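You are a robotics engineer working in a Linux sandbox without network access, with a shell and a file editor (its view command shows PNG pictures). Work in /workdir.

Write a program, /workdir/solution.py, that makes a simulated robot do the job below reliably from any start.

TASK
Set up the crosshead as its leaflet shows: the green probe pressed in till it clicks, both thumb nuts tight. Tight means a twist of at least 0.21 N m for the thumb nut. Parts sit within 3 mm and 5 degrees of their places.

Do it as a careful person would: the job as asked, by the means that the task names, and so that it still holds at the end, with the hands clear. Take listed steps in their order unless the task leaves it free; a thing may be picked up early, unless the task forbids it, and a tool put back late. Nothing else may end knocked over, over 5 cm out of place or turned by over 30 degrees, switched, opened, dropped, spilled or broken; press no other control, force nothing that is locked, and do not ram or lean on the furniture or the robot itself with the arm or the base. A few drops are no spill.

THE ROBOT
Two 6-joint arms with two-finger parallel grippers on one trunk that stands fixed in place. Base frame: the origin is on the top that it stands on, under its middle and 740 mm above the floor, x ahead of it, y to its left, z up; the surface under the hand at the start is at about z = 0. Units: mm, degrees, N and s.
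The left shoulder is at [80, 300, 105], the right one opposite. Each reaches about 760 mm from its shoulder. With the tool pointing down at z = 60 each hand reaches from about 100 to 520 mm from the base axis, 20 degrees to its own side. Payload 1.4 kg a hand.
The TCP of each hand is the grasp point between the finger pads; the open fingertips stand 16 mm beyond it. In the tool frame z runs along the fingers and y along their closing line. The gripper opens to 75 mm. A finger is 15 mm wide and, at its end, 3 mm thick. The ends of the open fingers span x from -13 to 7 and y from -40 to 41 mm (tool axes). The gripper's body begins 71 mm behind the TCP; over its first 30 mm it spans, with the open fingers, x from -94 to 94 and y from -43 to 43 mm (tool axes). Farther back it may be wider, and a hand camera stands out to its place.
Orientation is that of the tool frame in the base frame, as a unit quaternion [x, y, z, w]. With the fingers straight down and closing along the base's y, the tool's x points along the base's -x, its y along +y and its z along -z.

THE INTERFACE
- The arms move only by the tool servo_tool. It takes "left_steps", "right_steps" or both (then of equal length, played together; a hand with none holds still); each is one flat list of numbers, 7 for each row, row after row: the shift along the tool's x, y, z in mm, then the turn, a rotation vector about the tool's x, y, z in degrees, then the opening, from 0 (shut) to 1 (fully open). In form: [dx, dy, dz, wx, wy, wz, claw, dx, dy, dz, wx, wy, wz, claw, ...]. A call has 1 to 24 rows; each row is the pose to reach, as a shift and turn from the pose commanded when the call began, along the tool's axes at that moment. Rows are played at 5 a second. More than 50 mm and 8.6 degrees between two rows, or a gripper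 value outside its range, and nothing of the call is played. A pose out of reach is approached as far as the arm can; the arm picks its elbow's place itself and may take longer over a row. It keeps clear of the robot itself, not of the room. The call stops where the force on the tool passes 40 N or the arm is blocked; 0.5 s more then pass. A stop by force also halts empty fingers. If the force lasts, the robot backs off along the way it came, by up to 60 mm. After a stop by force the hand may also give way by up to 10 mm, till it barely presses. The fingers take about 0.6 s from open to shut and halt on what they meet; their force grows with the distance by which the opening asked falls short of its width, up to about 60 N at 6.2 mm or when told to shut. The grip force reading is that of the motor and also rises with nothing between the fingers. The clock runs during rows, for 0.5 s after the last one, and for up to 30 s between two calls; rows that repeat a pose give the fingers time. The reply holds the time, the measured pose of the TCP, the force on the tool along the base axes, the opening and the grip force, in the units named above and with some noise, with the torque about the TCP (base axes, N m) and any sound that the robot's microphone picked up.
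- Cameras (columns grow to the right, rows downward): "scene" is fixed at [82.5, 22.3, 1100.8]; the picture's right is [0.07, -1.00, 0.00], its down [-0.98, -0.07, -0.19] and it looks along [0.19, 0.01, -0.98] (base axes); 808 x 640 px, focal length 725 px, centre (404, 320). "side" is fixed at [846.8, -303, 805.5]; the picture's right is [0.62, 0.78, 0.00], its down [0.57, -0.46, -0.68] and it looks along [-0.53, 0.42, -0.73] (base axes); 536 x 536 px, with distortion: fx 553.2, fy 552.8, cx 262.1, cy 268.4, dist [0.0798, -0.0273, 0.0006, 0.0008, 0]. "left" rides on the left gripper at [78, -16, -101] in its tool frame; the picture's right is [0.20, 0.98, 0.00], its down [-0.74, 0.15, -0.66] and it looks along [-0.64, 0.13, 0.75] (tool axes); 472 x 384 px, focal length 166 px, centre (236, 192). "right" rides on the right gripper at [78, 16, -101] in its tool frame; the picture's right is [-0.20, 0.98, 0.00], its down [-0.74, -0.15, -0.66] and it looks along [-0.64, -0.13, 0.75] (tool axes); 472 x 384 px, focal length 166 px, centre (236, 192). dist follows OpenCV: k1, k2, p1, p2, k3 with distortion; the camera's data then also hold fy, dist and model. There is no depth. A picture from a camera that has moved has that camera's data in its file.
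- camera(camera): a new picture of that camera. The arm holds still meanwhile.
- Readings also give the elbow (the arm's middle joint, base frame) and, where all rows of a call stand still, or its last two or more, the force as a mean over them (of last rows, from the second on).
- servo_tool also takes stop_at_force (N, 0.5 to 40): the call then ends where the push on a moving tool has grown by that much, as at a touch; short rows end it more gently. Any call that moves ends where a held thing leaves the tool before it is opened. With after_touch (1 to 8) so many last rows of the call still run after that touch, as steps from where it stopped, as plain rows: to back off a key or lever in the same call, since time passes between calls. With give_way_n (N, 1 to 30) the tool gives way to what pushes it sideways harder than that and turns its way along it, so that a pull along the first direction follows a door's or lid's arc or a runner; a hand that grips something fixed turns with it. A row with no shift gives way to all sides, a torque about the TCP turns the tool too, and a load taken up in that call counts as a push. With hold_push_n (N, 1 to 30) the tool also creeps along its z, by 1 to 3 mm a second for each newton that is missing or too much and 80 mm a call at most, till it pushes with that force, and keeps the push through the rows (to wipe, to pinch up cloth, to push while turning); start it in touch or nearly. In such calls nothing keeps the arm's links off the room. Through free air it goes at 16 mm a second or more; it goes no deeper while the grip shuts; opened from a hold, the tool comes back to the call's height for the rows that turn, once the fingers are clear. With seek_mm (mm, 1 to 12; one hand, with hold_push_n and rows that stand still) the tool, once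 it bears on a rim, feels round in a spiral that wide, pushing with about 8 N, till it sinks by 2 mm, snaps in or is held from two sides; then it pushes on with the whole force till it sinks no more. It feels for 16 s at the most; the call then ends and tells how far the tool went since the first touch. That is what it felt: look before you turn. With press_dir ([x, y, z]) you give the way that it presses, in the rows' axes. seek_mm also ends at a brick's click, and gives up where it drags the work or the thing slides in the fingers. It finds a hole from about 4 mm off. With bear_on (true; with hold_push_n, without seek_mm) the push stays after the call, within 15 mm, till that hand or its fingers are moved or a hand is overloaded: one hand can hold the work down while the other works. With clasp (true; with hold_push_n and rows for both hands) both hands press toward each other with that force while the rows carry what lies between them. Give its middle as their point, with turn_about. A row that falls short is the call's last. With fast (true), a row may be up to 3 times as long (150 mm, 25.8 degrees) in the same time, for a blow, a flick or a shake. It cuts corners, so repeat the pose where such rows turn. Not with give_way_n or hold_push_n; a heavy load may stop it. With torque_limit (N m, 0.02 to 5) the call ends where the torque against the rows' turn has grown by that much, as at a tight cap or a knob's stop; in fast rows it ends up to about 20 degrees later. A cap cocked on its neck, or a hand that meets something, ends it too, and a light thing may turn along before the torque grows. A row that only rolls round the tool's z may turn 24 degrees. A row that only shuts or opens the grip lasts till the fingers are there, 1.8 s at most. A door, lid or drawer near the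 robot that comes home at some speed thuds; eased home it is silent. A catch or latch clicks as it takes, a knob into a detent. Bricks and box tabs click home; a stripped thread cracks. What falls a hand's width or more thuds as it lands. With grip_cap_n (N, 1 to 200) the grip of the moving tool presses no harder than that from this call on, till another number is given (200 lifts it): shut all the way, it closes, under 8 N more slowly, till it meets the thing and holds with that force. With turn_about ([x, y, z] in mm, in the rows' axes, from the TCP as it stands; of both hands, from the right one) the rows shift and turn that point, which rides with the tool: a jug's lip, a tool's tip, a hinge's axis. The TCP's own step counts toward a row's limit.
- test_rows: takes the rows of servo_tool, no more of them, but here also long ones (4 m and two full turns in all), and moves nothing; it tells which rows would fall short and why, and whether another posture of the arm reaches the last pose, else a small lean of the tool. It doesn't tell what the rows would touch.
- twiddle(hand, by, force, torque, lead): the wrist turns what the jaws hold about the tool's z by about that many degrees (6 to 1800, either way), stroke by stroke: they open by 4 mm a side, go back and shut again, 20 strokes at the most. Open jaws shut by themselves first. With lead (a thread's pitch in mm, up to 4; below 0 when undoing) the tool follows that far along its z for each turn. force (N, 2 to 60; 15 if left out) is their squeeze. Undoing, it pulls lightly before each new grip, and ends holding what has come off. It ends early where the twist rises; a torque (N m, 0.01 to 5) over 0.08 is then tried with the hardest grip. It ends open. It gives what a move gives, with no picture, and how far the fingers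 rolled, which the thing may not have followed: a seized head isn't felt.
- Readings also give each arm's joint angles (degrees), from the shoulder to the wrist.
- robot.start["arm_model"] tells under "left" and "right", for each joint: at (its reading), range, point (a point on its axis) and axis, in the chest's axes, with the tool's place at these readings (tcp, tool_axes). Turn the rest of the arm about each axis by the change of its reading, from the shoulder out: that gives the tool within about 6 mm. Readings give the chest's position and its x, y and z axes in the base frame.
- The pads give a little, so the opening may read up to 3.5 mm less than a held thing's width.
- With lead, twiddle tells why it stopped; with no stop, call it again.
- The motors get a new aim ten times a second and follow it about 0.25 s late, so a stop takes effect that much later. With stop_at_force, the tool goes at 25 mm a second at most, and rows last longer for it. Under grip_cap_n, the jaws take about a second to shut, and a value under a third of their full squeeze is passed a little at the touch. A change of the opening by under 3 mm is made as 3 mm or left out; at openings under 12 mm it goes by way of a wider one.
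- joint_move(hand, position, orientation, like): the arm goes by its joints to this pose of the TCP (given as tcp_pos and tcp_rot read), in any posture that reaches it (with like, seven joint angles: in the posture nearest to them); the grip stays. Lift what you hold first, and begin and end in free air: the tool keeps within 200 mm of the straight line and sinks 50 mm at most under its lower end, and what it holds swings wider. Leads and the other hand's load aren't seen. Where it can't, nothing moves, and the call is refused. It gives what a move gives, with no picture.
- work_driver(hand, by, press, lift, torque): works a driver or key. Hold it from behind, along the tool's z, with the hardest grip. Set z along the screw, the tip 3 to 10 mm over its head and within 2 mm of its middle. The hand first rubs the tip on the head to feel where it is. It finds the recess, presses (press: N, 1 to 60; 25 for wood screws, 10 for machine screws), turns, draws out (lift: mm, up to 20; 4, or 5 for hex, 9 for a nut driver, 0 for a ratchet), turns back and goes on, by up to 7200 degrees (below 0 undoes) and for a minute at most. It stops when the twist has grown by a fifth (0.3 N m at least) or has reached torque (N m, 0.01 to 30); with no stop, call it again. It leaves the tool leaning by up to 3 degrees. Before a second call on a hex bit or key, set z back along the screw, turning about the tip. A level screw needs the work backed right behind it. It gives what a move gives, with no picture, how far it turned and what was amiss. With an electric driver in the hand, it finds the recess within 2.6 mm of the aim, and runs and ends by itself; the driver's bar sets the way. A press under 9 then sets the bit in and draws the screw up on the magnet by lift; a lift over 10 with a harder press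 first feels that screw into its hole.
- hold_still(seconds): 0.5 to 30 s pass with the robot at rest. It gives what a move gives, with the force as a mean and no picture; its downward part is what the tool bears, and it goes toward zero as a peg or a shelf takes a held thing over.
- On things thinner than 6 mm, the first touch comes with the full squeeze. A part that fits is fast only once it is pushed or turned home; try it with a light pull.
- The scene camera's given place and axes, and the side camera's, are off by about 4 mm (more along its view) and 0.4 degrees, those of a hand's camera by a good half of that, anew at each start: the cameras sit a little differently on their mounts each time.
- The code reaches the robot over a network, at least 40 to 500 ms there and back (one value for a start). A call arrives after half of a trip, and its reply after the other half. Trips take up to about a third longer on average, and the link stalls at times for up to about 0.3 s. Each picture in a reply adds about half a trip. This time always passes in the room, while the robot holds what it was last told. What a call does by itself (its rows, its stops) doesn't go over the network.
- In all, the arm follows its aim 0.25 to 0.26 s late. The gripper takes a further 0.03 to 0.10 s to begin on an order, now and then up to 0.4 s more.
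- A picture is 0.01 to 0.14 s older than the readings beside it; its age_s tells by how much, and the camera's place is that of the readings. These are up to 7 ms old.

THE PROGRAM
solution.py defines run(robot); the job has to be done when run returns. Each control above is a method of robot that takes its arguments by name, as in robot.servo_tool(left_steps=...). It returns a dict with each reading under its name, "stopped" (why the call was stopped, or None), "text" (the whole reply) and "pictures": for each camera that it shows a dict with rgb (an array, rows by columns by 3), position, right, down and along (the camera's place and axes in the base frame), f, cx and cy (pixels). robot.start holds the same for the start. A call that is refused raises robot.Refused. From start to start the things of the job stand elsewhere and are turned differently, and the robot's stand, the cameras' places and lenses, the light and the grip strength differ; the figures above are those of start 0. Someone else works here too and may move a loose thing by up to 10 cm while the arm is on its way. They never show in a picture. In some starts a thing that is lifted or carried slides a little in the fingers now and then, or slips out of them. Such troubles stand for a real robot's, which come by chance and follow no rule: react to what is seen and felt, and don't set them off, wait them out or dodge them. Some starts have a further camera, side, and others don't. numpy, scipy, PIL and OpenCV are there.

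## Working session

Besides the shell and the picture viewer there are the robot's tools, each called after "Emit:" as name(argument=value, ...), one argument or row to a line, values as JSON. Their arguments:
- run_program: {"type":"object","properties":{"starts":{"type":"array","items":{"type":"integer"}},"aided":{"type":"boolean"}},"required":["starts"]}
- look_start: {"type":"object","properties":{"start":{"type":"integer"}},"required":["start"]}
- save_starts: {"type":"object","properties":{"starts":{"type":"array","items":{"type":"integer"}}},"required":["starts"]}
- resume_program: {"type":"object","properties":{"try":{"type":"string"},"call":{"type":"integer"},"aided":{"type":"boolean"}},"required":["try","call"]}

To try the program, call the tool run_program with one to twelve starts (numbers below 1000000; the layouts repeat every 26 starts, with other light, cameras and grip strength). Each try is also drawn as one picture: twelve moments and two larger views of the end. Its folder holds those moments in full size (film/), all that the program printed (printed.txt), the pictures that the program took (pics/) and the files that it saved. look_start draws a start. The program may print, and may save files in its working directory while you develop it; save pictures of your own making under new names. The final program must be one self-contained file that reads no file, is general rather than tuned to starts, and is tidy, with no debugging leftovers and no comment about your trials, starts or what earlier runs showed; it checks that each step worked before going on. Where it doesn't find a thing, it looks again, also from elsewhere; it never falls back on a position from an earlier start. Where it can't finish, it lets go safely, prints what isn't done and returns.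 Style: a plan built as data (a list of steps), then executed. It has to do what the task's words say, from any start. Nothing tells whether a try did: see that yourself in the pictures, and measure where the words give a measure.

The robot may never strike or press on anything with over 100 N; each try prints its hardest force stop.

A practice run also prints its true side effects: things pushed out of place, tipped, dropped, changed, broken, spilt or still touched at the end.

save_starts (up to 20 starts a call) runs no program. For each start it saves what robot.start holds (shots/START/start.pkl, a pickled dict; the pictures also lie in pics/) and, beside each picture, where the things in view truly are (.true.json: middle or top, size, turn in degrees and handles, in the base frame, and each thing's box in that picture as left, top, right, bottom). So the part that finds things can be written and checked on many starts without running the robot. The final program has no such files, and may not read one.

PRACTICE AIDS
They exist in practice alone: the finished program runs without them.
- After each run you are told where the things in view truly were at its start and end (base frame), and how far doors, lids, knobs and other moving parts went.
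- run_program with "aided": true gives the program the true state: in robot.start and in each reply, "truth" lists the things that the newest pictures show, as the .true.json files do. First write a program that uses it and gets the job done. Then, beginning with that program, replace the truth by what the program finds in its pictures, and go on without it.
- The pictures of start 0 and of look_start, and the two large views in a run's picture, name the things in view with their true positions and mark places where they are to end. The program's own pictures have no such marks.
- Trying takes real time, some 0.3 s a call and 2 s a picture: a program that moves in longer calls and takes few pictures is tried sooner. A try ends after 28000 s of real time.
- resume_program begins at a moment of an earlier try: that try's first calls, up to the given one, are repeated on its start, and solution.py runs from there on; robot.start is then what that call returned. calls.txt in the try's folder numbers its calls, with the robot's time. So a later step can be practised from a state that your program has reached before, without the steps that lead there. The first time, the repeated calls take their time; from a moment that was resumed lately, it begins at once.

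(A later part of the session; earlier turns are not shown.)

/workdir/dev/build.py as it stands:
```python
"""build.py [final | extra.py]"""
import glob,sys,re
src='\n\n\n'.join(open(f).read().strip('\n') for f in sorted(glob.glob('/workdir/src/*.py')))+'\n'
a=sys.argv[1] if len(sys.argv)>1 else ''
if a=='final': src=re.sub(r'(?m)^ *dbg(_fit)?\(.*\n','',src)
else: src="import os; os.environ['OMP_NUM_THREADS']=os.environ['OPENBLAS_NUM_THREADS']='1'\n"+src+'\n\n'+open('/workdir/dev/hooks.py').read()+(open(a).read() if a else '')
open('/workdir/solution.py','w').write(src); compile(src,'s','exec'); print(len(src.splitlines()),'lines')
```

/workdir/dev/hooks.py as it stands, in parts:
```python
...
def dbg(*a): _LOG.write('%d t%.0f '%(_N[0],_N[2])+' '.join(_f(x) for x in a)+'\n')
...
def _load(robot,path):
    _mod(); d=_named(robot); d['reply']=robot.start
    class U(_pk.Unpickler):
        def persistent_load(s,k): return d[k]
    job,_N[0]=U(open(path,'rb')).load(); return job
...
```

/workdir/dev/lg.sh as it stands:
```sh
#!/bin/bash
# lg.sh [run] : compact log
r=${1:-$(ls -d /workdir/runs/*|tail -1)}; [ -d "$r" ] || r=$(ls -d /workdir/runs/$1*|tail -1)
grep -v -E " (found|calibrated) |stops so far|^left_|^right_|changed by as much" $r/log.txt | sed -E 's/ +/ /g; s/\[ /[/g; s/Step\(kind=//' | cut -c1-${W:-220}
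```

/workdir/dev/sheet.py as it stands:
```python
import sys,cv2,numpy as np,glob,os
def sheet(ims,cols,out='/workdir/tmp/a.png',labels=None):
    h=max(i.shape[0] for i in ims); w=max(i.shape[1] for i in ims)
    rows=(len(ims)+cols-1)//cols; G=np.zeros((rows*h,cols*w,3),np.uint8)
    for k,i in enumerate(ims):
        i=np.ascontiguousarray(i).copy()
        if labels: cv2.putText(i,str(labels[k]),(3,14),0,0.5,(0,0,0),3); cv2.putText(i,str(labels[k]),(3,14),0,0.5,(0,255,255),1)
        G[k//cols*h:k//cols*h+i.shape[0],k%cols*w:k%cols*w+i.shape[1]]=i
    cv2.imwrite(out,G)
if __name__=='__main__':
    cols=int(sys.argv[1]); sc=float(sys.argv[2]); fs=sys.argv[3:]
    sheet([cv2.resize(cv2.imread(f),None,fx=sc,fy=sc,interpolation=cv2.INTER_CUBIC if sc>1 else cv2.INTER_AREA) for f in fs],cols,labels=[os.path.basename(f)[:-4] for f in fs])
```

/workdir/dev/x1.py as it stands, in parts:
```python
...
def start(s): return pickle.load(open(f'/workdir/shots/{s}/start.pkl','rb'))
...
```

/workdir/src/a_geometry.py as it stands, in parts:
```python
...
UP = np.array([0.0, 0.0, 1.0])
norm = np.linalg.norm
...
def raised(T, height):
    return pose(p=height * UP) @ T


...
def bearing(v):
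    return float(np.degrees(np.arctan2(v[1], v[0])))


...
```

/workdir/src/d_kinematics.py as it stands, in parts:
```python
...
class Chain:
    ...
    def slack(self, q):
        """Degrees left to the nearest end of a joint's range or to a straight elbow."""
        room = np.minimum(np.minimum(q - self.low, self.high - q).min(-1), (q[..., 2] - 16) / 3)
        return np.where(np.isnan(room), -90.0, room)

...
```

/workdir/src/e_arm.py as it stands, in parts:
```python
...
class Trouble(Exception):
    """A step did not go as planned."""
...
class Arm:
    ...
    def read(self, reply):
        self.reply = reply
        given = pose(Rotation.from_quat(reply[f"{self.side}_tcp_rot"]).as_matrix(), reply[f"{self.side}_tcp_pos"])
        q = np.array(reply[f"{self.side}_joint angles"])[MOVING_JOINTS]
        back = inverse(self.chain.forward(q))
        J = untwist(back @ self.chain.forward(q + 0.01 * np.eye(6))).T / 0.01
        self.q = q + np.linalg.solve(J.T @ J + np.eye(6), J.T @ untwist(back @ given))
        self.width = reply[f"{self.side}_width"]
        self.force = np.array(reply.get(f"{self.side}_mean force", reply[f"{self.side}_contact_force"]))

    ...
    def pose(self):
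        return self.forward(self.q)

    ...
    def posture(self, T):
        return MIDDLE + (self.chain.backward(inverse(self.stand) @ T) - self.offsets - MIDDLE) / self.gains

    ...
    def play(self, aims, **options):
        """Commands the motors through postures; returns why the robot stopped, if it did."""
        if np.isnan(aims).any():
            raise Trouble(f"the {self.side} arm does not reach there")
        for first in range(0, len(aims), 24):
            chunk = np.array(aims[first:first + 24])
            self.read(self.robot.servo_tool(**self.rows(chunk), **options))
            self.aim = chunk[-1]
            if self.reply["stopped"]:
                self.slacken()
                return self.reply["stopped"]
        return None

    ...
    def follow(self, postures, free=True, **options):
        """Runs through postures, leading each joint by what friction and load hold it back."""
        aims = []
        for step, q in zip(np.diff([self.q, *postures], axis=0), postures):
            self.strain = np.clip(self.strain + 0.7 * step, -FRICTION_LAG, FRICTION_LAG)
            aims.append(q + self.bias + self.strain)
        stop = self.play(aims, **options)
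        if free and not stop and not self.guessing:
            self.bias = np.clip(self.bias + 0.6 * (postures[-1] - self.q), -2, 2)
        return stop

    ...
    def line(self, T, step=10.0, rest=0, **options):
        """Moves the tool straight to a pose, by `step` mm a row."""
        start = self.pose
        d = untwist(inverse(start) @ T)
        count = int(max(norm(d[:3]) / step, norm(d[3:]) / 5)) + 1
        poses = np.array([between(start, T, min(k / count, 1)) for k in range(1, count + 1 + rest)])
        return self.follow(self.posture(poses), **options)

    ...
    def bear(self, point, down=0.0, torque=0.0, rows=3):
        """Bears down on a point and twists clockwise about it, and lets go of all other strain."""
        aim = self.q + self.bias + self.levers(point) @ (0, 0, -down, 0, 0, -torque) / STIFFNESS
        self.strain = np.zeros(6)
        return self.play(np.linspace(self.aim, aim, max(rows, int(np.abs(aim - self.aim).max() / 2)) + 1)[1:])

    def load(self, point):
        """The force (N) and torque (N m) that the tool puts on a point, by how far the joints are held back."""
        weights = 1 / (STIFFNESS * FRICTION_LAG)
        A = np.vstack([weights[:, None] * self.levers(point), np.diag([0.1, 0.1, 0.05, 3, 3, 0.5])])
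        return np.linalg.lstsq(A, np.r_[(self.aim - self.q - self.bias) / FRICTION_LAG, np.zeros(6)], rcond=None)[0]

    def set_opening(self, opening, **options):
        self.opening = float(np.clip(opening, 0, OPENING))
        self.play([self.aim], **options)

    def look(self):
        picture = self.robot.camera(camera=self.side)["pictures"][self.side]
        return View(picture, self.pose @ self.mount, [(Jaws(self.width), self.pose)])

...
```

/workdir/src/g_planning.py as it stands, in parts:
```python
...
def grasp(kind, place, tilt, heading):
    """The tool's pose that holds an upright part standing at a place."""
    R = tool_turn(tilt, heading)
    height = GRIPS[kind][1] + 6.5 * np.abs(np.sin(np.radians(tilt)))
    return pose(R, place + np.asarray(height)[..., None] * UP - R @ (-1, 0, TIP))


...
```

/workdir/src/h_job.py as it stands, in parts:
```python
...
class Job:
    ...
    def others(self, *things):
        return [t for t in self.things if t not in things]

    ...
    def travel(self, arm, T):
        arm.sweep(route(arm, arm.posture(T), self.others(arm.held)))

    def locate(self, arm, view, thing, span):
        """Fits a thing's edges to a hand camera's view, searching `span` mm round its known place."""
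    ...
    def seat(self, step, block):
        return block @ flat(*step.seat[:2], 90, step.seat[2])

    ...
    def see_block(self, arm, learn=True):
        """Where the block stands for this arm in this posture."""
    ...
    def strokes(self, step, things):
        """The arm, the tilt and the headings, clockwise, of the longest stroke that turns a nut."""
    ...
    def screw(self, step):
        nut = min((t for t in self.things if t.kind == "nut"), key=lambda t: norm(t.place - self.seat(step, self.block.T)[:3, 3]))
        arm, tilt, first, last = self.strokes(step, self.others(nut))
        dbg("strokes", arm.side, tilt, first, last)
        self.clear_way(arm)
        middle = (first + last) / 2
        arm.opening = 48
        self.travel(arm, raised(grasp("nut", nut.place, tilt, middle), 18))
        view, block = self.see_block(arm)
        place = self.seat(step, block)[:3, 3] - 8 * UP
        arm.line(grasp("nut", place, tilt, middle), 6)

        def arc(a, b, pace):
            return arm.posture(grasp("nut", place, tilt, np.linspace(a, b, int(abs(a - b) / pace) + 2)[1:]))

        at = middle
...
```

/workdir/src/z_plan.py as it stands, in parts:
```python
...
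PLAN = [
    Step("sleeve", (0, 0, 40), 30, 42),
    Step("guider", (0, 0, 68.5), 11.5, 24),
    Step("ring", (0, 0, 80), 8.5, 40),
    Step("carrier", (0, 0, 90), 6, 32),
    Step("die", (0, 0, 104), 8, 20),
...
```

```bash
cd /workdir; W=190 dev/lg.sh | grep -v -E "locate (block|plate|collar|probe)|anchor|swept|^ " | head -130
```

```text
263 t0 STATE 9 call 263
263 t0 hold 'probe', seat=(-42, 0, 46), entry=24, rise=35, finish='press', rest=0.0) left 5.82 40.00 340.00 0.00
268 t345 sighted probe [476.31 -10.94 18.38] [471.34 -8.67 22. ] 0.64
271 t349 sighted probe [474.05 -8.6 20.54] [471.98 -8.14 22. ] 0.62
274 t353 at grasp [-0.86 -0.04 0.13 0.01 -0.08 0.15] [-0.5 -1.4 2. ]
275 t354 shut 12.30 60.40 [-1.11 0.26 -0.19 -0.01 -0.07 0.09] [-0.02 -0.54 0.35]
277 t355 #3 grip probe agree 0.80 n 100 [0.04 0.04 -0.24 0.07 0.08 -0. ]
279 t359 #6 grip probe agree 0.80 n 103 [-0.76 -0.13 0.12 0.14 0. 0. ]
282 t362 above 0 0 [-0.16 -0.24 26.09]
283 t363 peck [-0.87 -0.54 -4.25] [0.38 -0.35 -0.03 0.09 0.09 0.09]
284 t365 down [-1.02 -0.49 8.78] [5.6 -2.29 -9.51 0.17 0.07 0.04]
285 t366 borne 5 [-1.91 -0.97 8.57] [0.3 0.08 -5.12 -0. 0.01 -0.01] [1.1 -0.5 3.2]
286 t367 borne 10 [-3.1 -0.87 7.45] [-0.11 -1.57 -8.87 0.43 0.18 0.3 ] [0.6 -1.6 9.6]
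287 t368 borne 15 [-5.86 -0.47 5.83] [0.78 0.32 -14.83 -0.05 0.12 -0.03] [0.6 -0.3 14.2]
288 t369 borne 20 [-7.43 0.69 0.87] [-1.48 1.05 -17.09 -0.13 0.01 -0.01] [0.8 -0.8 16.9]
289 t370 borne 25 [-8.51 1.85 -1.71] [-1.05 -0.41 -23.5 0.15 -0.04 0.1 ] [0.6 0. 22.4]
290 t372 KEY servo_tool heard snap
290 t372 borne 30 [-9.84 1.32 -9.03] [-2.63 1.22 -24.5 -0.04 0.09 0.06] [1.3 -2.1 25.7]
291 t374 seat probe [-1.08 -0.55 -0.09]
294 t376 STATE 10 call 294
294 t376 hold 'plate', seat=(0, 0, 121), entry=29, rise=40, finish='', rest=0.0) left 5.60 20.00 253.74 270.31
296 t381 sighted plate [243.87 -95.25 -1.79] [244.67 -94.42 -0. ] 0.84
299 t384 sighted plate [244.33 -94.83 -0.75] [244.4 -94.29 -0. ] 0.92
302 t387 at grasp [-0.89 -0. 0.05 0.04 -0.08 0.13] [2.6 -3.2 -1.3]
303 t388 shut 41.60 59.90 [-0.17 -0.51 0.93 0.18 -0.09 0.04] [1.15 -1.38 0.73]
305 t390 #11 grip plate agree 0.89 n 106 [0.3 -0. -0.75 -0.08 0.17 -0.04]
307 t393 #14 grip plate agree 0.81 n 105 [0.24 -0.05 -0.25 -0.05 -0.03 -0.06]
311 t396 above 0 0 [-0.29 0.37 31.46]
312 t398 peck [0.93 -0.28 -4.97] [-0.55 0.58 -0.94 -0.16 -0.21 0.05]
313 t399 down [1.69 -1.04 -0.46] [-1.26 0.42 -2.52 -0.24 -0.46 0.15]
314 t401 seat plate [1.89 -1.38 -0.36]
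317 t403 STATE 11 call 317
317 t403 hold 'collar', seat=(0, 42, 131), entry=19, rise=30, finish='', rest=0.0) left 4.50 30.00 290.00 330.00
319 t407 sighted collar [281.75 -211.77 2.31] [281.89 -214.15 0. ] 0.92
322 t410 sighted collar [281.07 -211.82 0.75] [281.47 -212.74 0. ] 0.84
325 t413 at grasp [-0.39 0.28 0.26 -0.1 -0.18 -0.14] [-0.1 0.4 0.3]
326 t414 shut 19.40 60.20 [-0.27 0.19 0.38 -0.02 0. -0.16] [-0.96 2.8 -0.09]
328 t415 #19 grip collar agree 0.82 n 51 [0.74 -0.32 0. 0.01 -0.04 0. ]
330 t419 #22 grip collar agree 0.71 n 52 [0.2 -0.21 -0.17 -0. -0. 0. ]
333 t421 above 0 0 [0.13 0.65 21.23]
334 t423 peck [0.04 -0.31 -3.3 ] [-0.41 -0.09 -1.19 -0.07 -0.23 0.03]
335 t424 down [1.41 -0.99 0.28] [-0.52 0.63 -2.59 -0.29 -0.39 -0.03]
336 t426 seat collar [0.69 -0.8 0.27]
339 t428 STATE 12 call 339
339 t428 hold 'collar', seat=(0, -42, 131), entry=19, rise=30, finish='', rest=0.0) left 9.21 -10.00 50.00 80.00
341 t432 sighted collar [444.4 143.44 2.56] [445.21 143.47 0. ] 1.00
344 t436 sighted collar [446.65 144.18 -1.19] [446.37 143.7 -0. ] 1.00
347 t439 at grasp [-0.66 -0.32 0.35 0.01 0.01 -0.14] [5.1 -1.1 3.1]
348 t440 shut 20.00 59.50 [-0.08 0.15 0.85 -0.18 0.15 -0.05] [-0.05 -0.15 0.74]
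350 t441 #27 grip collar agree 0.81 n 63 [1.2 0.15 -0.19 -0.01 0.09 0. ]
352 t444 #30 grip collar agree 0.70 n 59 [0.27 0.26 -0.1 -0.01 0.07 0. ]
357 t448 above 0 0 [-0.11 1.03 20.87]
358 t450 peck [-0.66 -0.78 -2.14] [-1.82 0.39 -3.07 -0.41 -0.48 0.16]
359 t451 leant [2.7 0.17 -9.94] [-1.15 -0.07 -1.34 0.05 -0.25 0.15]
360 t452 down [2.74 -0.78 -0.24] [-1.95 0.29 -2.43 -0.31 -0.53 0.24]
361 t454 seat collar [2.97 -0.69 -0.63]
364 t456 STATE 13 call 364
365 t456 hold 'nut', seat=(0, 42, 140), entry=11, rise=22, finish='screw', rest=7) left 3.35 15.00 330.00 330.00
367 t461 #33 locate nut agree 0.92 n 93 [-1.86 -3.01 -3.97 -0.05 0.08 0. ]
367 t461 sighted nut [145.41 130.39 -3.93] [144.54 132.25 -0. ] 0.82
370 t464 #34 locate nut agree 0.92 n 93 [3.23 -0.11 -2.85 0.09 0.12 -0. ]
370 t464 sighted nut [147.71 132.12 -2.86] [145.33 133.06 -0. ] 0.83
373 t467 at grasp [-0.57 0.25 0.24 -0.08 -0.05 0.16] [-1.4 1.9 -0.5]
374 t468 shut 27.50 59.90 [-0.04 0.21 0.49 -0.01 0.22 0.03] [-0.04 -0.04 0.88]
376 t469 #35 grip nut agree 0.84 n 76 [0.45 0.2 -0.48 -0.01 0.26 -0. ]
378 t472 #38 grip nut agree 0.83 n 76 [0.56 0.03 -0.4 0.01 0.16 0. ]
380 t474 above 0 0 [0.18 -0.61 13.41]
381 t475 peck [1.04 -0.14 -4.11] [-1.66 1.86 -2.13 -0.48 -0.59 -0.06]
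382 t476 down [1.23 -0.72 6.9 ] [-0.06 1.29 -2.42 -0.31 -0.19 -0.06]
383 t477 seat nut [1.04 -0.81 6.99]
386 t480 #40 locate nut agree 0.96 n 94 [-1.08 -2.9 -1.64 0.25 -0.13 -0.01]
386 t480 STATE screw13 call 386
386 t480 strokes left 0.00 52.67 -107.33
395 t491 grip 27.70 15.00 [1.4 -1.11 2.69 0.37 0.45 -0.04]
396 t496 stroke 0 27.50 [0.45 -0.72 2.61 0.06 0.29 -0.07] [0.09 0.08 0.10] [0.42 1.84 -2.54 2.63 -0. -0.05]
397 t496 #43 locate nut agree 0.96 n 71 [-2.58 0.1 -2.28 -0.11 -0.37 -0. ]
404 t504 grip 28.80 7.60 [1.06 0.03 2.26 0.11 0.34 0.02]
405 t509 stroke 1 26.80 [0.87 0.58 2.18 -0.22 0.37 -0.14] [0.12 0.02 0.09] [0.23 1.8 -2.44 2.62 -0.11 -0.54]
406 t509 #44 locate nut agree 0.92 n 60 [-2.25 0.08 -2.76 -0.07 -0.28 -0. ]
414 t518 twist 0.10 62.01 [0.53 0.28 0.35 -0.04 0.14 -0.06] [-0.07 0.03 0.04]
415 t519 twist 0.20 61.41 [1.04 -0.45 0.84 0.12 0.28 -0.11] [-0.02 0.13 0.10]
416 t520 twist 0.30 60.14 [0.3 -0.23 0.34 0.06 0.08 -0.1 ] [-0.01 0.00 0.05]
417 t521 twist 0.35 58.78 [0.18 0.17 0.01 -0.04 0.04 -0.14] [-0.06 0.00 0.05]
418 t522 twist 0.35 57.24 [0.88 -0.28 0.57 0.07 0.24 -0.11] [-0.15 0.33 0.10]
419 t523 twist 0.35 55.83 [0.79 -0.37 0.75 0.11 0.2 -0.13] [-0.11 0.06 0.05]
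420 t524 twist 0.35 54.35 [0.2 0.03 0.05 -0.01 0.04 -0.12] [-0.11 0.09 0.06]
423 t528 STATE 14 call 423
423 t528 hold 'nut', seat=(0, -42, 140), entry=11, rise=22, finish='screw', rest=7) left 3.93 25.00 300.00 320.00
425 t532 #45 locate nut agree 0.87 n 94 [-0.72 -6.75 -4.96 -0.15 0.03 0.02]
425 t532 sighted nut [324.98 -154.21 -4.87] [324.67 -149.82 -0. ] 0.69
428 t535 #46 locate nut agree 0.97 n 88 [2.08 -0.8 -2.02 0.16 0.02 -0. ]
428 t535 sighted nut [326.68 -150.73 -1.99] [325.31 -148.87 -0. ] 0.94
436 t542 at grasp [-2.86 0.82 0.78 -0.06 -0.61 0.14] [-0.4 0.1 -0.1]
437 t543 shut 28.60 60.10 [-3.07 -0.65 0.75 -0. -0.41 -0.14] [-0.64 1.12 0.59]
439 t544 #47 grip nut agree 0.78 n 75 [-0.13 -0.33 -0.51 0.03 0.15 0. ]
441 t547 #50 grip nut agree 0.81 n 80 [0.47 0.55 -0.31 -0.03 0.16 0. ]
444 t550 above 0 0 [-0.36 -0.55 12.53]
445 t551 peck [-0.56 -0.31 -1.57] [1.84 -0.89 -1.28 0.26 0.31 -0.03]
446 t552 leant [-0.99 -0.74 -1.97] [1.63 -1.41 -1.77 0.55 0.62 0.02]
447 t552 #53 grip nut agree 0.72 n 80 [-0.27 -0.58 -0.01 -0.01 0.42 -0. ]
447 t552 slid [-3.19 -1.26 -0.01]
453 t557 above 0 0 [-0.4 0.17 10.88]
454 t558 peck [-0.2 -0.25 -1.53] [0.83 -0.36 -1.03 0.06 0.12 0.03]
455 t559 leant [-0.71 -0.61 -1.95] [1.19 -0.72 -2.58 0.29 0.42 0. ]
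456 t559 #55 grip nut agree 0.52 n 83 [-0.92 -0.4 -0. 0. 0.01 0. ]
456 t559 slid [-4.42 -1.12 0. ]
462 t564 TROUBLE the left hand was held back
462 t564 Traceback (most recent call last):
<run_path>.Trouble: the left hand was held back

462 t564 END real 309
```

```bash
cd /workdir; W=190 dev/lg.sh | grep -E "swept|anchor|locate block" | tail -22; python - <<'E'
import pickle
S=pickle.load(open('shots/0/start.pkl','rb')); print(S['arm_model']['left']['range'])
E
cat runs/023_start0/calls.txt | sed -n '386,400p' | cut -c1-200
```

```text
342 t435 swept left [13.32 41.42 69.64 71.75 81.71 59.92] [0.14 0.42 -0.48 0.2 -0.46 0.14] [0.12 -0.12 0.48] False
351 t444 swept left [28.18 8.71 85.82 81.21 80.42 105.4 ] [0.2 -0.67 0.1 0.53 -0.17 0.26] [-0.08 0.01 -1.57] True
352 t444 #28 locate block agree 0.92 n 106 [-1.19 -1.63 1.03 -0.2 0.07 0.08]
352 t444 #29 locate block agree 0.92 n 108 [-0.69 -0.92 0.93 -0.06 0.01 0.14]
354 t446 #31 locate block agree 0.95 n 105 [-0.19 -1.54 1.08 -0.35 -0.16 0.28]
366 t461 swept left [40.71 -26.84 126.24 64.22 92.77 7.69] [0.37 -0.09 0.02 0.04 0.23 -0.26] [-0.09 0.74 -0.07] False
368 t463 swept left [64.56 -22.35 139.74 48.53 98.41 30.51] [0.48 -0.16 0.4 -0.27 0.26 0.56] [0.65 0.4 0.38] False
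377 t472 swept left [27.35 0.87 89.38 73.53 89.2 -5.56] [-0.14 0.13 0.24 -0.41 -0.14 0.03] [-1.47 0.08 1.45] True
378 t472 #36 locate block agree 0.89 n 127 [0.15 -0.17 0.51 -0.06 -0.27 -0.05]
378 t472 #37 locate block agree 0.90 n 128 [0.05 -0.12 0.19 -0.01 -0.15 -0.07]
380 t474 #39 locate block agree 0.89 n 128 [0.92 0.39 0.64 -0.15 -0.24 0.02]
387 t482 swept left [27.49 13.57 74.63 87.48 90.26 -2.96] [0.25 2.94 -3.23 3.43 0.28 0.57] [-0.36 -0. 1.62] False
388 t482 #41 locate block agree 0.93 n 127 [-0.6 -0.13 0.74 -0.12 -0.11 -0.02]
388 t482 #42 locate block agree 0.93 n 127 [-0.39 -0.11 0.46 -0.07 -0.12 -0.01]
424 t532 swept left [51.76 38.87 54.62 59.32 87.27 -10.49] [-0.04 2.64 -2.99 2.82 -1.04 0.17] [-0.14 -1.95 0.37] False
426 t534 swept left [60.21 42.14 65.82 44.49 90.95 -3.22] [-0.1 1.96 -1.84 2.6 -1.29 1.13] [2.43 -1.9 -1.39] False
440 t547 swept left [39.74 0.42 91.76 59.89 89.29 -2.16] [-0.19 1.91 -2.81 2.82 -0.47 0.43] [-1.84 -0.92 0.3 ] True
441 t547 #48 locate block agree 0.93 n 44 [0.59 0.28 0.72 -0.14 -0.15 0.38]
441 t547 #49 locate block agree 0.97 n 44 [0.31 0.24 0.65 -0.12 -0.03 0.35]
443 t549 #51 locate block agree 0.94 n 49 [0.65 0.38 0.37 -0.07 -0.07 0.36]
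447 t552 #52 locate block agree 0.89 n 50 [-0.09 0.6 -0.04 -0. 0.03 0.17]
456 t559 #54 locate block agree 0.91 n 48 [0.16 0.77 0.07 0.03 -0.24 0.1 ]
[[-148.0, 173.0], [-88.0, 118.0], [0.0, 0.0], [2.0, 175.0], [-88.0, 88.0], [2.0, 178.0], [-118.0, 118.0]]
386 480.1 s camera
387 482.0 s servo_tool
388 482.1 s camera
389 484.4 s servo_tool
390 485.9 s servo_tool
391 486.7 s servo_tool
392 487.5 s servo_tool
393 488.2 s servo_tool
394 489.0 s servo_tool
395 491.2 s servo_tool
396 495.9 s servo_tool
397 496.0 s camera
398 497.0 s servo_tool
399 499.4 s servo_tool
400 500.1 s servo_tool
```

```bash
cd /workdir; python - <<'E'
p='src/e_arm.py'; s=open(p).read()
s=s.replace('''            raise Trouble(f"the {self.side} arm does not reach there")
''','''            raise Trouble(f"the {self.side} arm does not reach there")
        aims = np.clip(aims, self.chain.low + 0.3, self.chain.high - 0.3)
''')
s=s.replace('''        if free and not stop and not self.guessing:
''','''        if free and not stop and not self.guessing and self.chain.slack(aims[-1]) > 0.5:
''')
s=s.replace('''        self.width = reply[f"{self.side}_width"]
''','''        self.width, self.heard = reply[f"{self.side}_width"], str(reply.get("heard", ""))
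''')
open(p,'w').write(s)
p='src/h_job.py'; s=open(p).read()
s=s.replace('''        self.travel(arm, raised(grasp("nut", nut.place, tilt, middle), 18))''','''        self.travel(arm, raised(grasp("nut", nut.place, tilt + 10, middle), 16))''')
open(p,'w').write(s)
E
cat > dev/e3.py <<'E'
def devrun(robot):
    self=job=_load(robot,'/workdir/runs/023_start0/state_screw13.pkl'); step=PLAN[13]
    nut = min((t for t in self.things if t.kind == "nut"), key=lambda t: norm(t.place - self.seat(step, self.block.T)[:3, 3]))
    arm, tilt, first, last = self.strokes(step, self.others(nut))
    middle = (first + last) / 2
    arm.opening = 44
    self.travel(arm, raised(grasp("nut", nut.place, tilt+10, middle), 16))
    view, block = self.see_block(arm)
    place = self.seat(step, block)[:3, 3] - 8 * UP
    arm.line(grasp("nut", place, tilt, middle), 6)
    def arc(a, b, pace):
        return arm.posture(grasp("nut", place, tilt, np.linspace(a, b, int(abs(a - b) / pace) + 2)[1:]))
    def tr(): return [(t['centre'],t['yaw']) for t in robot.camera(camera='scene')['truth'] if 'nut' in t['name'] and t['centre'][2]>100]
    at = middle; n=0
    for stroke in range(18):
        arm.follow(arc(at, first, 22), fast=True, free=False)
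        e=arm.pose[:3,3]-grasp("nut", place, tilt, first)[:3,3]
        arm.set_opening(0, grip_cap_n=12)
        g=(arm.width, arm.reply[arm.side + "_finger_force"])
        arm.follow(arc(first, last, 14), fast=True, free=False)
        load = arm.load(place)
        dbg("stroke", stroke, e, *g, arm.width, load, arm.reply[arm.side + "_wrist_torque"], arm.aim - arm.q, arm.heard)
        f=self.locate(arm, arm.look(), nut, 8)
        arm.set_opening(44)
        at = last
        n+= -load[5] > 0.2
        if n==2: break
    arm.follow(arc(at, first, 22), fast=True, free=False)
    arm.set_opening(0, grip_cap_n=200)
    for torque in np.r_[np.repeat(np.arange(.1,.85,.1),2),np.repeat(np.arange(1,2.1,.2),2)]:
        arm.bear(place, 0, torque)
        dbg("twist", torque, bearing(arm.pose[:, 1]), arm.load(place), arm.reply[arm.side + "_wrist_torque"], arm.heard)
        if arm.heard: break
    arm.bear(place)
    arm.set_opening(48); print(arm.reply['text'][:900])
    arm.line(raised(arm.pose, 15), 8)
E
python dev/build.py dev/e3.py
```

```text
1523 lines
```

Emit:
resume_program(
  try="023_start0",
  call=386,
)

```text
start 0: the program ran to its end; ended at 665 s after 121 calls; force stops 0; side effects: none; picture: runs/024_start0/film.png
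truly, at the start (base frame, mm): flow sleeve middle [339.0, 306.0, 20.0], turned -126.0 degrees; brass guider middle [468.0, 252.0, 22.0], turned -176.0 degrees; melt ring middle [242.0, 438.0, 8.0], turned 2.0 degrees; die carrier middle [524.0, 328.0, 11.0], turned 9.0 degrees; nosed die middle [230.0, 236.0, 13.0], turned -85.0 degrees; clamp plate middle [245.0, -90.0, 5.0], turned -106.0 degrees; thrust collar middle [448.0, 147.0, 5.0], turned 154.0 degrees; thrust collar middle [282.0, -207.0, 5.0], turned 37.0 degrees; cartridge heater middle [552.0, 87.0, 29.0], turned -161.0 degrees; cartridge heater middle [210.0, 9.0, 29.0], turned -168.0 degrees; cartridge heater middle [421.0, 26.0, 29.0], turned 98.0 degrees; cartridge heater middle [430.0, -316.0, 29.0], turned 170.0 degrees; thumb nut middle [325.0, -144.0, 7.0], turned 171.0 degrees; thumb nut middle [146.0, 137.0, 7.0], turned -137.0 degrees; heat probe middle [470.0, -5.0, 45.0], turned -90.0 degrees; die polish tin middle [680.0, -405.0, 18.0], turned -42.0 degrees
truly, at the end (base frame, mm): flow sleeve middle [325.0, 125.0, 60.0], turned 155.0 degrees; melt ring middle [324.0, 125.0, 88.0], turned -108.0 degrees; die carrier middle [324.0, 125.0, 101.0], turned -51.0 degrees; nosed die middle [324.0, 125.0, 117.0], turned -165.0 degrees; clamp plate middle [325.0, 125.0, 127.0], turned -89.0 degrees; thrust collar middle [325.0, 84.0, 139.0], turned 32.0 degrees; thrust collar middle [324.0, 167.0, 134.0], turned 81.0 degrees; cartridge heater middle [285.0, 165.0, 61.0], turned -149.0 degrees; cartridge heater middle [365.0, 165.0, 61.0], turned -88.0 degrees; cartridge heater middle [365.0, 85.0, 61.0], turned 88.0 degrees; cartridge heater middle [285.0, 85.0, 61.0], turned -180.0 degrees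; thumb nut middle [325.0, -144.0, 7.0], turned 171.0 degrees; thumb nut middle [325.0, 167.0, 146.0], turned -34.0 degrees; heat probe middle [283.0, 125.0, 69.0], turned -72.0 degrees; crosshead leaflet middle [679.0, 125.0, 133.0], turned -90.0 degrees
clock: 663.6
left_tcp_pos: [345.1, 163.4, 150.8]
left_tcp_rot: [0.19, 0.976, -0.044, 0.098]
left_contact_force: [0.7, -0.3, 0.6]
left_mean force: [0.36, 0.22, -0.48]
left_wrist_torque: [-0.01, -0.01, -0.02]
left_width: 48.0
left_finger_force: 0.1
left_joint angles: [24.0, 8.3, 0.0, 89.0, 70.6, 87.7, 2.3]
left_elbow: [113.0, 276.0, 366.1]
right_tcp_pos: [-87.5, -475.4, 317.3]
right_tcp_rot: [0.851, 0.398, -0.311, 0.144]
right_contact_force: [-0.8, -0.3, 0.5]
right_mean force: [-0.3, 0.24, -0.33]
right_wrist_torque: [-0.01, -0.01, 0.04]
right_width: 23.8
right_finger_force: 0.0
right_joint angles: [-130.0, -20.3, 0.0, 79.6, 80.7, 90.0, -0.2]
right_elbow: [106.1, -245.0, 352.8]
left joints allow a turn about the tool's z of: [120.0, -120.0]
chest position: [0.1, 0.1, 105.0]
chest axes: [[1.0, 0.0, 0.0], [0.0, 1.0, 0.0], [0.0, 0.0, 1.0]]
```

```bash
cd /workdir; W=200 dev/lg.sh | grep -v -E "locate (block|plate|collar|probe)|anchor|^ " | head -130; cd dev; python sheet.py 3 1 ../runs/024*/f00{3,4,9}.jpg ../runs/024*/f01{2,5,6}.jpg
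```

```text
387 t482 swept left [27.52 5.96 83.58 78.9 90.35 -2.81] [0.15 0.19 -0.18 0.33 0.14 0.45] [-0.18 -0.14 1.35] False
392 t490 stroke 0 [-0.14 0.06 -1.17] 27.90 11.20 27.90 [-0.65 -0.6 0.9 0.07 -0.1 -0.1 ] [0.04 0.11 0.07] [0.31 -0.33 -0.06 0.27 -0.13 -0.46] 
393 t490 #3 locate nut agree 0.91 n 62 [-2.72 0.48 -2.32 -0.09 -0.35 -0. ]
397 t498 stroke 1 [-0.01 0.32 -1.04] 28.60 13.50 28.60 [-1.14 -0.15 0.23 -0.06 -0.27 -0.13] [0.04 -0.02 0.06] [0.29 -0.47 0.13 -0.03 -0.24 -0.47] 
398 t498 #4 locate nut agree 0.91 n 71 [-1.86 0.61 -1.93 -0.01 -0.34 0.01]
402 t506 stroke 2 [-0.23 0.43 -0.75] 27.70 8.10 27.70 [-1.66 -0.43 0. 0.04 -0.44 -0.09] [-0.03 -0.06 0.12] [0.43 -0.54 0.21 -0.13 0.17 -0.18] 
403 t506 #5 locate nut agree 0.89 n 61 [-1.84 0.71 -3.13 0.04 -0.36 0. ]
407 t514 stroke 3 [-0.32 0.33 -0.24] 28.80 15.00 28.80 [-1.92 -0.34 -0.35 0.04 -0.52 -0.08] [0.08 -0.03 0.08] [0.44 -0.56 0.31 -0.16 0.25 -0.04] 
408 t514 #6 locate nut agree 0.89 n 71 [-2.33 0.6 -3.42 0.05 -0.34 -0. ]
412 t523 stroke 4 [0.27 0.62 -0.24] 27.30 7.90 27.30 [-1.64 -0.08 -0.44 0.01 -0.47 -0.09] [0.00 0.05 0.03] [0.35 -0.51 0.31 -0.13 0.32 -0.13] 
413 t523 #7 locate nut agree 0.90 n 61 [-1.68 0.45 -3.36 -0.05 -0.23 -0. ]
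417 t531 stroke 5 [0.87 1.31 -0.43] 29.00 13.90 29.00 [-1.09 0.42 0.2 -0.13 -0.29 -0.17] [0.03 0.06 0.09] [0.19 -0.54 0.17 0.06 0.04 -0.67] 
418 t531 #8 locate nut agree 0.93 n 75 [-2.77 0.62 -5.12 -0.1 -0.25 -0.01]
422 t539 stroke 6 [-0.61 0.63 -1.22] 27.50 13.40 27.50 [-1.51 -0.58 0.21 0.07 -0.38 -0.1 ] [-0.03 -0.10 0.09] [0.44 -0.49 0.15 -0.03 0.1 -0.26] 
423 t539 #9 locate nut agree 0.90 n 68 [-2.2 0.59 -5.89 -0.04 -0.33 0. ]
427 t547 stroke 7 [-0.12 1.9 -1.32] 29.30 15.80 29.30 [-1.16 -0.39 0.33 0.07 -0.27 -0.09] [0.07 0.10 0.11] [0.34 -0.41 0.11 0.19 0.16 -0.26] 
428 t547 #10 locate nut agree 0.83 n 78 [-2.28 0.25 -5.94 -0. -0.34 -0.01]
432 t555 stroke 8 [0.56 0.82 -0.45] 27.50 12.30 27.50 [-1.34 -0.47 -0.11 0.08 -0.34 -0.11] [0.02 -0.08 0.05] [0.41 -0.38 0.2 0.04 0.15 -0.36] 
433 t555 #11 locate nut agree 0.86 n 74 [-2.39 0.5 -6.87 0.05 -0.16 0.01]
437 t563 stroke 9 [-0.12 0.74 -1.24] 29.30 14.50 29.30 [-1.49 0.54 -0.24 -0.15 -0.41 -0.18] [-0.09 -0.07 0.08] [0.24 -0.61 0.29 -0.05 0.06 -0.64] 
438 t563 #12 locate nut agree 0.93 n 78 [-2.04 0.67 -7.23 0.05 -0.29 -0.02]
442 t572 stroke 10 [-0.72 0.14 -0.96] 27.70 9.00 27.50 [-0.91 0.02 0.28 -0.03 -0.23 -0.11] [-0.06 -0.01 0.08] [0.23 -0.42 0.11 0.13 0.08 -0.42] 
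443 t572 #13 locate nut agree 0.95 n 72 [-2.2 0.59 -7.47 0.04 -0.27 0.02]
447 t580 stroke 11 [0.28 0.74 -1.26] 29.50 14.60 29.50 [-1.31 0.69 -0.35 -0.18 -0.37 -0.15] [-0.07 -0.06 0.08] [0.16 -0.56 0.3 -0.04 0.05 -0.51] 
448 t580 #14 locate nut agree 0.88 n 78 [-2.14 0.52 -8.15 0.09 -0.27 0.01]
452 t588 stroke 12 [-0.72 0.43 -0.34] 27.90 9.30 27.50 [-1.31 0.57 -0.5 -0.12 -0.38 -0.14] [-0.06 0.03 0.06] [0.19 -0.5 0.32 -0. 0.18 -0.44] 
453 t588 #15 locate nut agree 0.88 n 75 [-1.72 0.16 -7.58 0. -0.14 0. ]
457 t596 stroke 13 [0.37 1.22 -0.85] 29.50 12.80 29.70 [-1.29 -0.22 -0.02 -0. -0.32 -0.11] [0.03 0.15 0.06] [0.34 -0.44 0.19 0.01 -0. -0.37] 
458 t596 #16 locate nut agree 0.94 n 78 [-2.44 0.51 -9.6 -0.06 -0.32 -0.03]
462 t605 stroke 14 [-0.56 1.13 -0.84] 27.50 12.40 27.50 [-1.73 0.05 -0.12 -0.05 -0.46 -0.18] [-0.02 -0.22 0.09] [0.38 -0.6 0.27 -0.03 0.17 -0.59] 
463 t605 #17 locate nut agree 0.90 n 77 [-1.86 0.46 -10.01 0.16 -0.25 -0.01]
467 t614 stroke 15 [0.07 1.32 -1.04] 29.50 16.10 28.20 [-0.67 0.22 0.18 0.01 -0.18 -0.23] [0.04 0.13 0.16] [0.25 -0.33 0.13 0.33 0.38 -1.13] 
468 t614 #18 locate nut agree 0.90 n 80 [-2.22 0.58 -10.03 0.16 -0.13 0. ]
472 t623 stroke 16 [0.08 1.41 -0.83] 29.50 15.40 27.90 [-2.18 1.73 -1.48 -0.26 -0.71 -0.35] [0.02 0.13 0.17] [0.22 -0.77 0.67 -0.04 0.85 -1.37] 
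473 t623 #19 locate nut agree 0.86 n 85 [-1.71 0.35 -9.89 -0.01 -0.24 -0.01]
477 t628 twist 0.10 142.59 [0.05 0.21 0.08 -0.03 0.01 -0.08] [0.02 0.00 0.03] 
478 t630 twist 0.10 142.32 [0.29 0.54 -0.04 -0.1 0.08 -0.08] [0.08 0.17 0.01] 
479 t631 twist 0.20 142.22 [-0.23 0.06 -0.12 -0.02 -0.07 -0.17] [0.09 0.13 0.11] 
480 t632 twist 0.20 142.22 [-0. 0. -0. -0. -0. -0.2] [0.06 0.12 0.10] 
481 t633 twist 0.30 142.08 [-0. -0. -0. 0. -0. -0.28] [0.06 0.06 0.33] 
482 t634 twist 0.30 142.07 [0.04 0.08 0.05 -0.01 0.01 -0.3 ] [0.00 0.10 0.23] 
483 t635 twist 0.40 142.07 [0.05 0.01 0.03 0. 0.01 -0.4 ] [0.11 0.13 0.36] 
484 t636 twist 0.40 142.07 [-0. 0. -0. -0. -0. -0.4] [0.07 0.11 0.30] 
485 t638 twist 0.50 141.96 [-0.05 -0.01 -0.03 0. -0.01 -0.48] [0.05 0.06 0.39] 
486 t639 twist 0.50 141.84 [-0.02 -0.1 0.08 0.02 0.01 -0.48] [0.05 0.11 0.45] 
487 t640 twist 0.60 141.06 [-0.04 -0.16 0.01 0.04 0.01 -0.47] [0.09 0.15 0.39] 
488 t641 twist 0.60 140.56 [-0.25 -0.2 -0.08 0.04 -0.05 -0.51] [0.05 0.14 0.34] 
489 t642 twist 0.70 138.82 [-0.46 -0.56 0.01 0.12 -0.06 -0.4 ] [0.16 0.17 0.27] 
490 t644 twist 0.70 136.63 [-0.74 -1.02 -0.05 0.21 -0.12 -0.31] [0.09 0.12 0.24] 
491 t645 twist 0.80 133.39 [-0.82 -0.19 -0.33 -0.03 -0.11 -0.26] [0.00 0.10 0.17] 
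492 t646 twist 0.80 129.13 [-0.78 -0.71 -0.04 0.13 -0.07 -0.1 ] [0.18 0.26 0.03] 
493 t647 twist 1.00 124.97 [-1.08 0.01 -0.62 -0.07 -0.15 -0.32] [0.04 0.15 0.24] 
494 t648 twist 1.00 123.26 [-0.76 -0.52 -0.05 0.11 -0.12 -0.7 ] [0.11 0.24 0.58] 
495 t649 twist 1.20 121.94 [-0.35 -0.3 -0.11 0.06 -0.05 -0.98] [0.10 0.21 0.92] 
496 t650 twist 1.20 121.44 [0.01 -0.14 0.16 0.05 0.02 -1.12] [0.13 0.23 0.92] 
497 t652 twist 1.40 120.25 [-0.24 -0.22 -0.06 0.05 -0.03 -1.2 ] [0.15 0.23 1.04] 
498 t653 twist 1.40 119.07 [-0.32 -0.5 0.07 0.12 -0.05 -1.2 ] [0.14 0.21 1.08] 
499 t654 twist 1.60 116.12 [-0.55 -0.7 0.14 0.15 -0.04 -1.12] [0.17 0.24 0.92] 
500 t655 twist 1.60 112.21 [-1.11 -0.58 -0.33 0.11 -0.16 -0.95] [0.24 0.30 0.89] 
501 t656 twist 1.80 106.56 [-1.2 -0.41 -0.29 0.05 -0.16 -0.89] [0.22 0.26 0.69] 
502 t658 STOPPED stopped in row 3 (left hand): the held thing left the tool; the commanded pose is now the measured one
502 t658 twist 1.80 96.31 [-0. 0. -0. -0. -0. 0.] [0.01 -0.04 0.02] 
503 t660 twist 2.00 83.54 [-1.2 -0.36 -1.25 -0.06 -0.3 0.01] [-0.01 0.03 0.05] 
504 t661 twist 2.00 70.71 [-0.63 -0.92 0.06 0.08 -0.01 -0.01] [-0.02 -0.06 0.10] 
507 t664 END real 416
```

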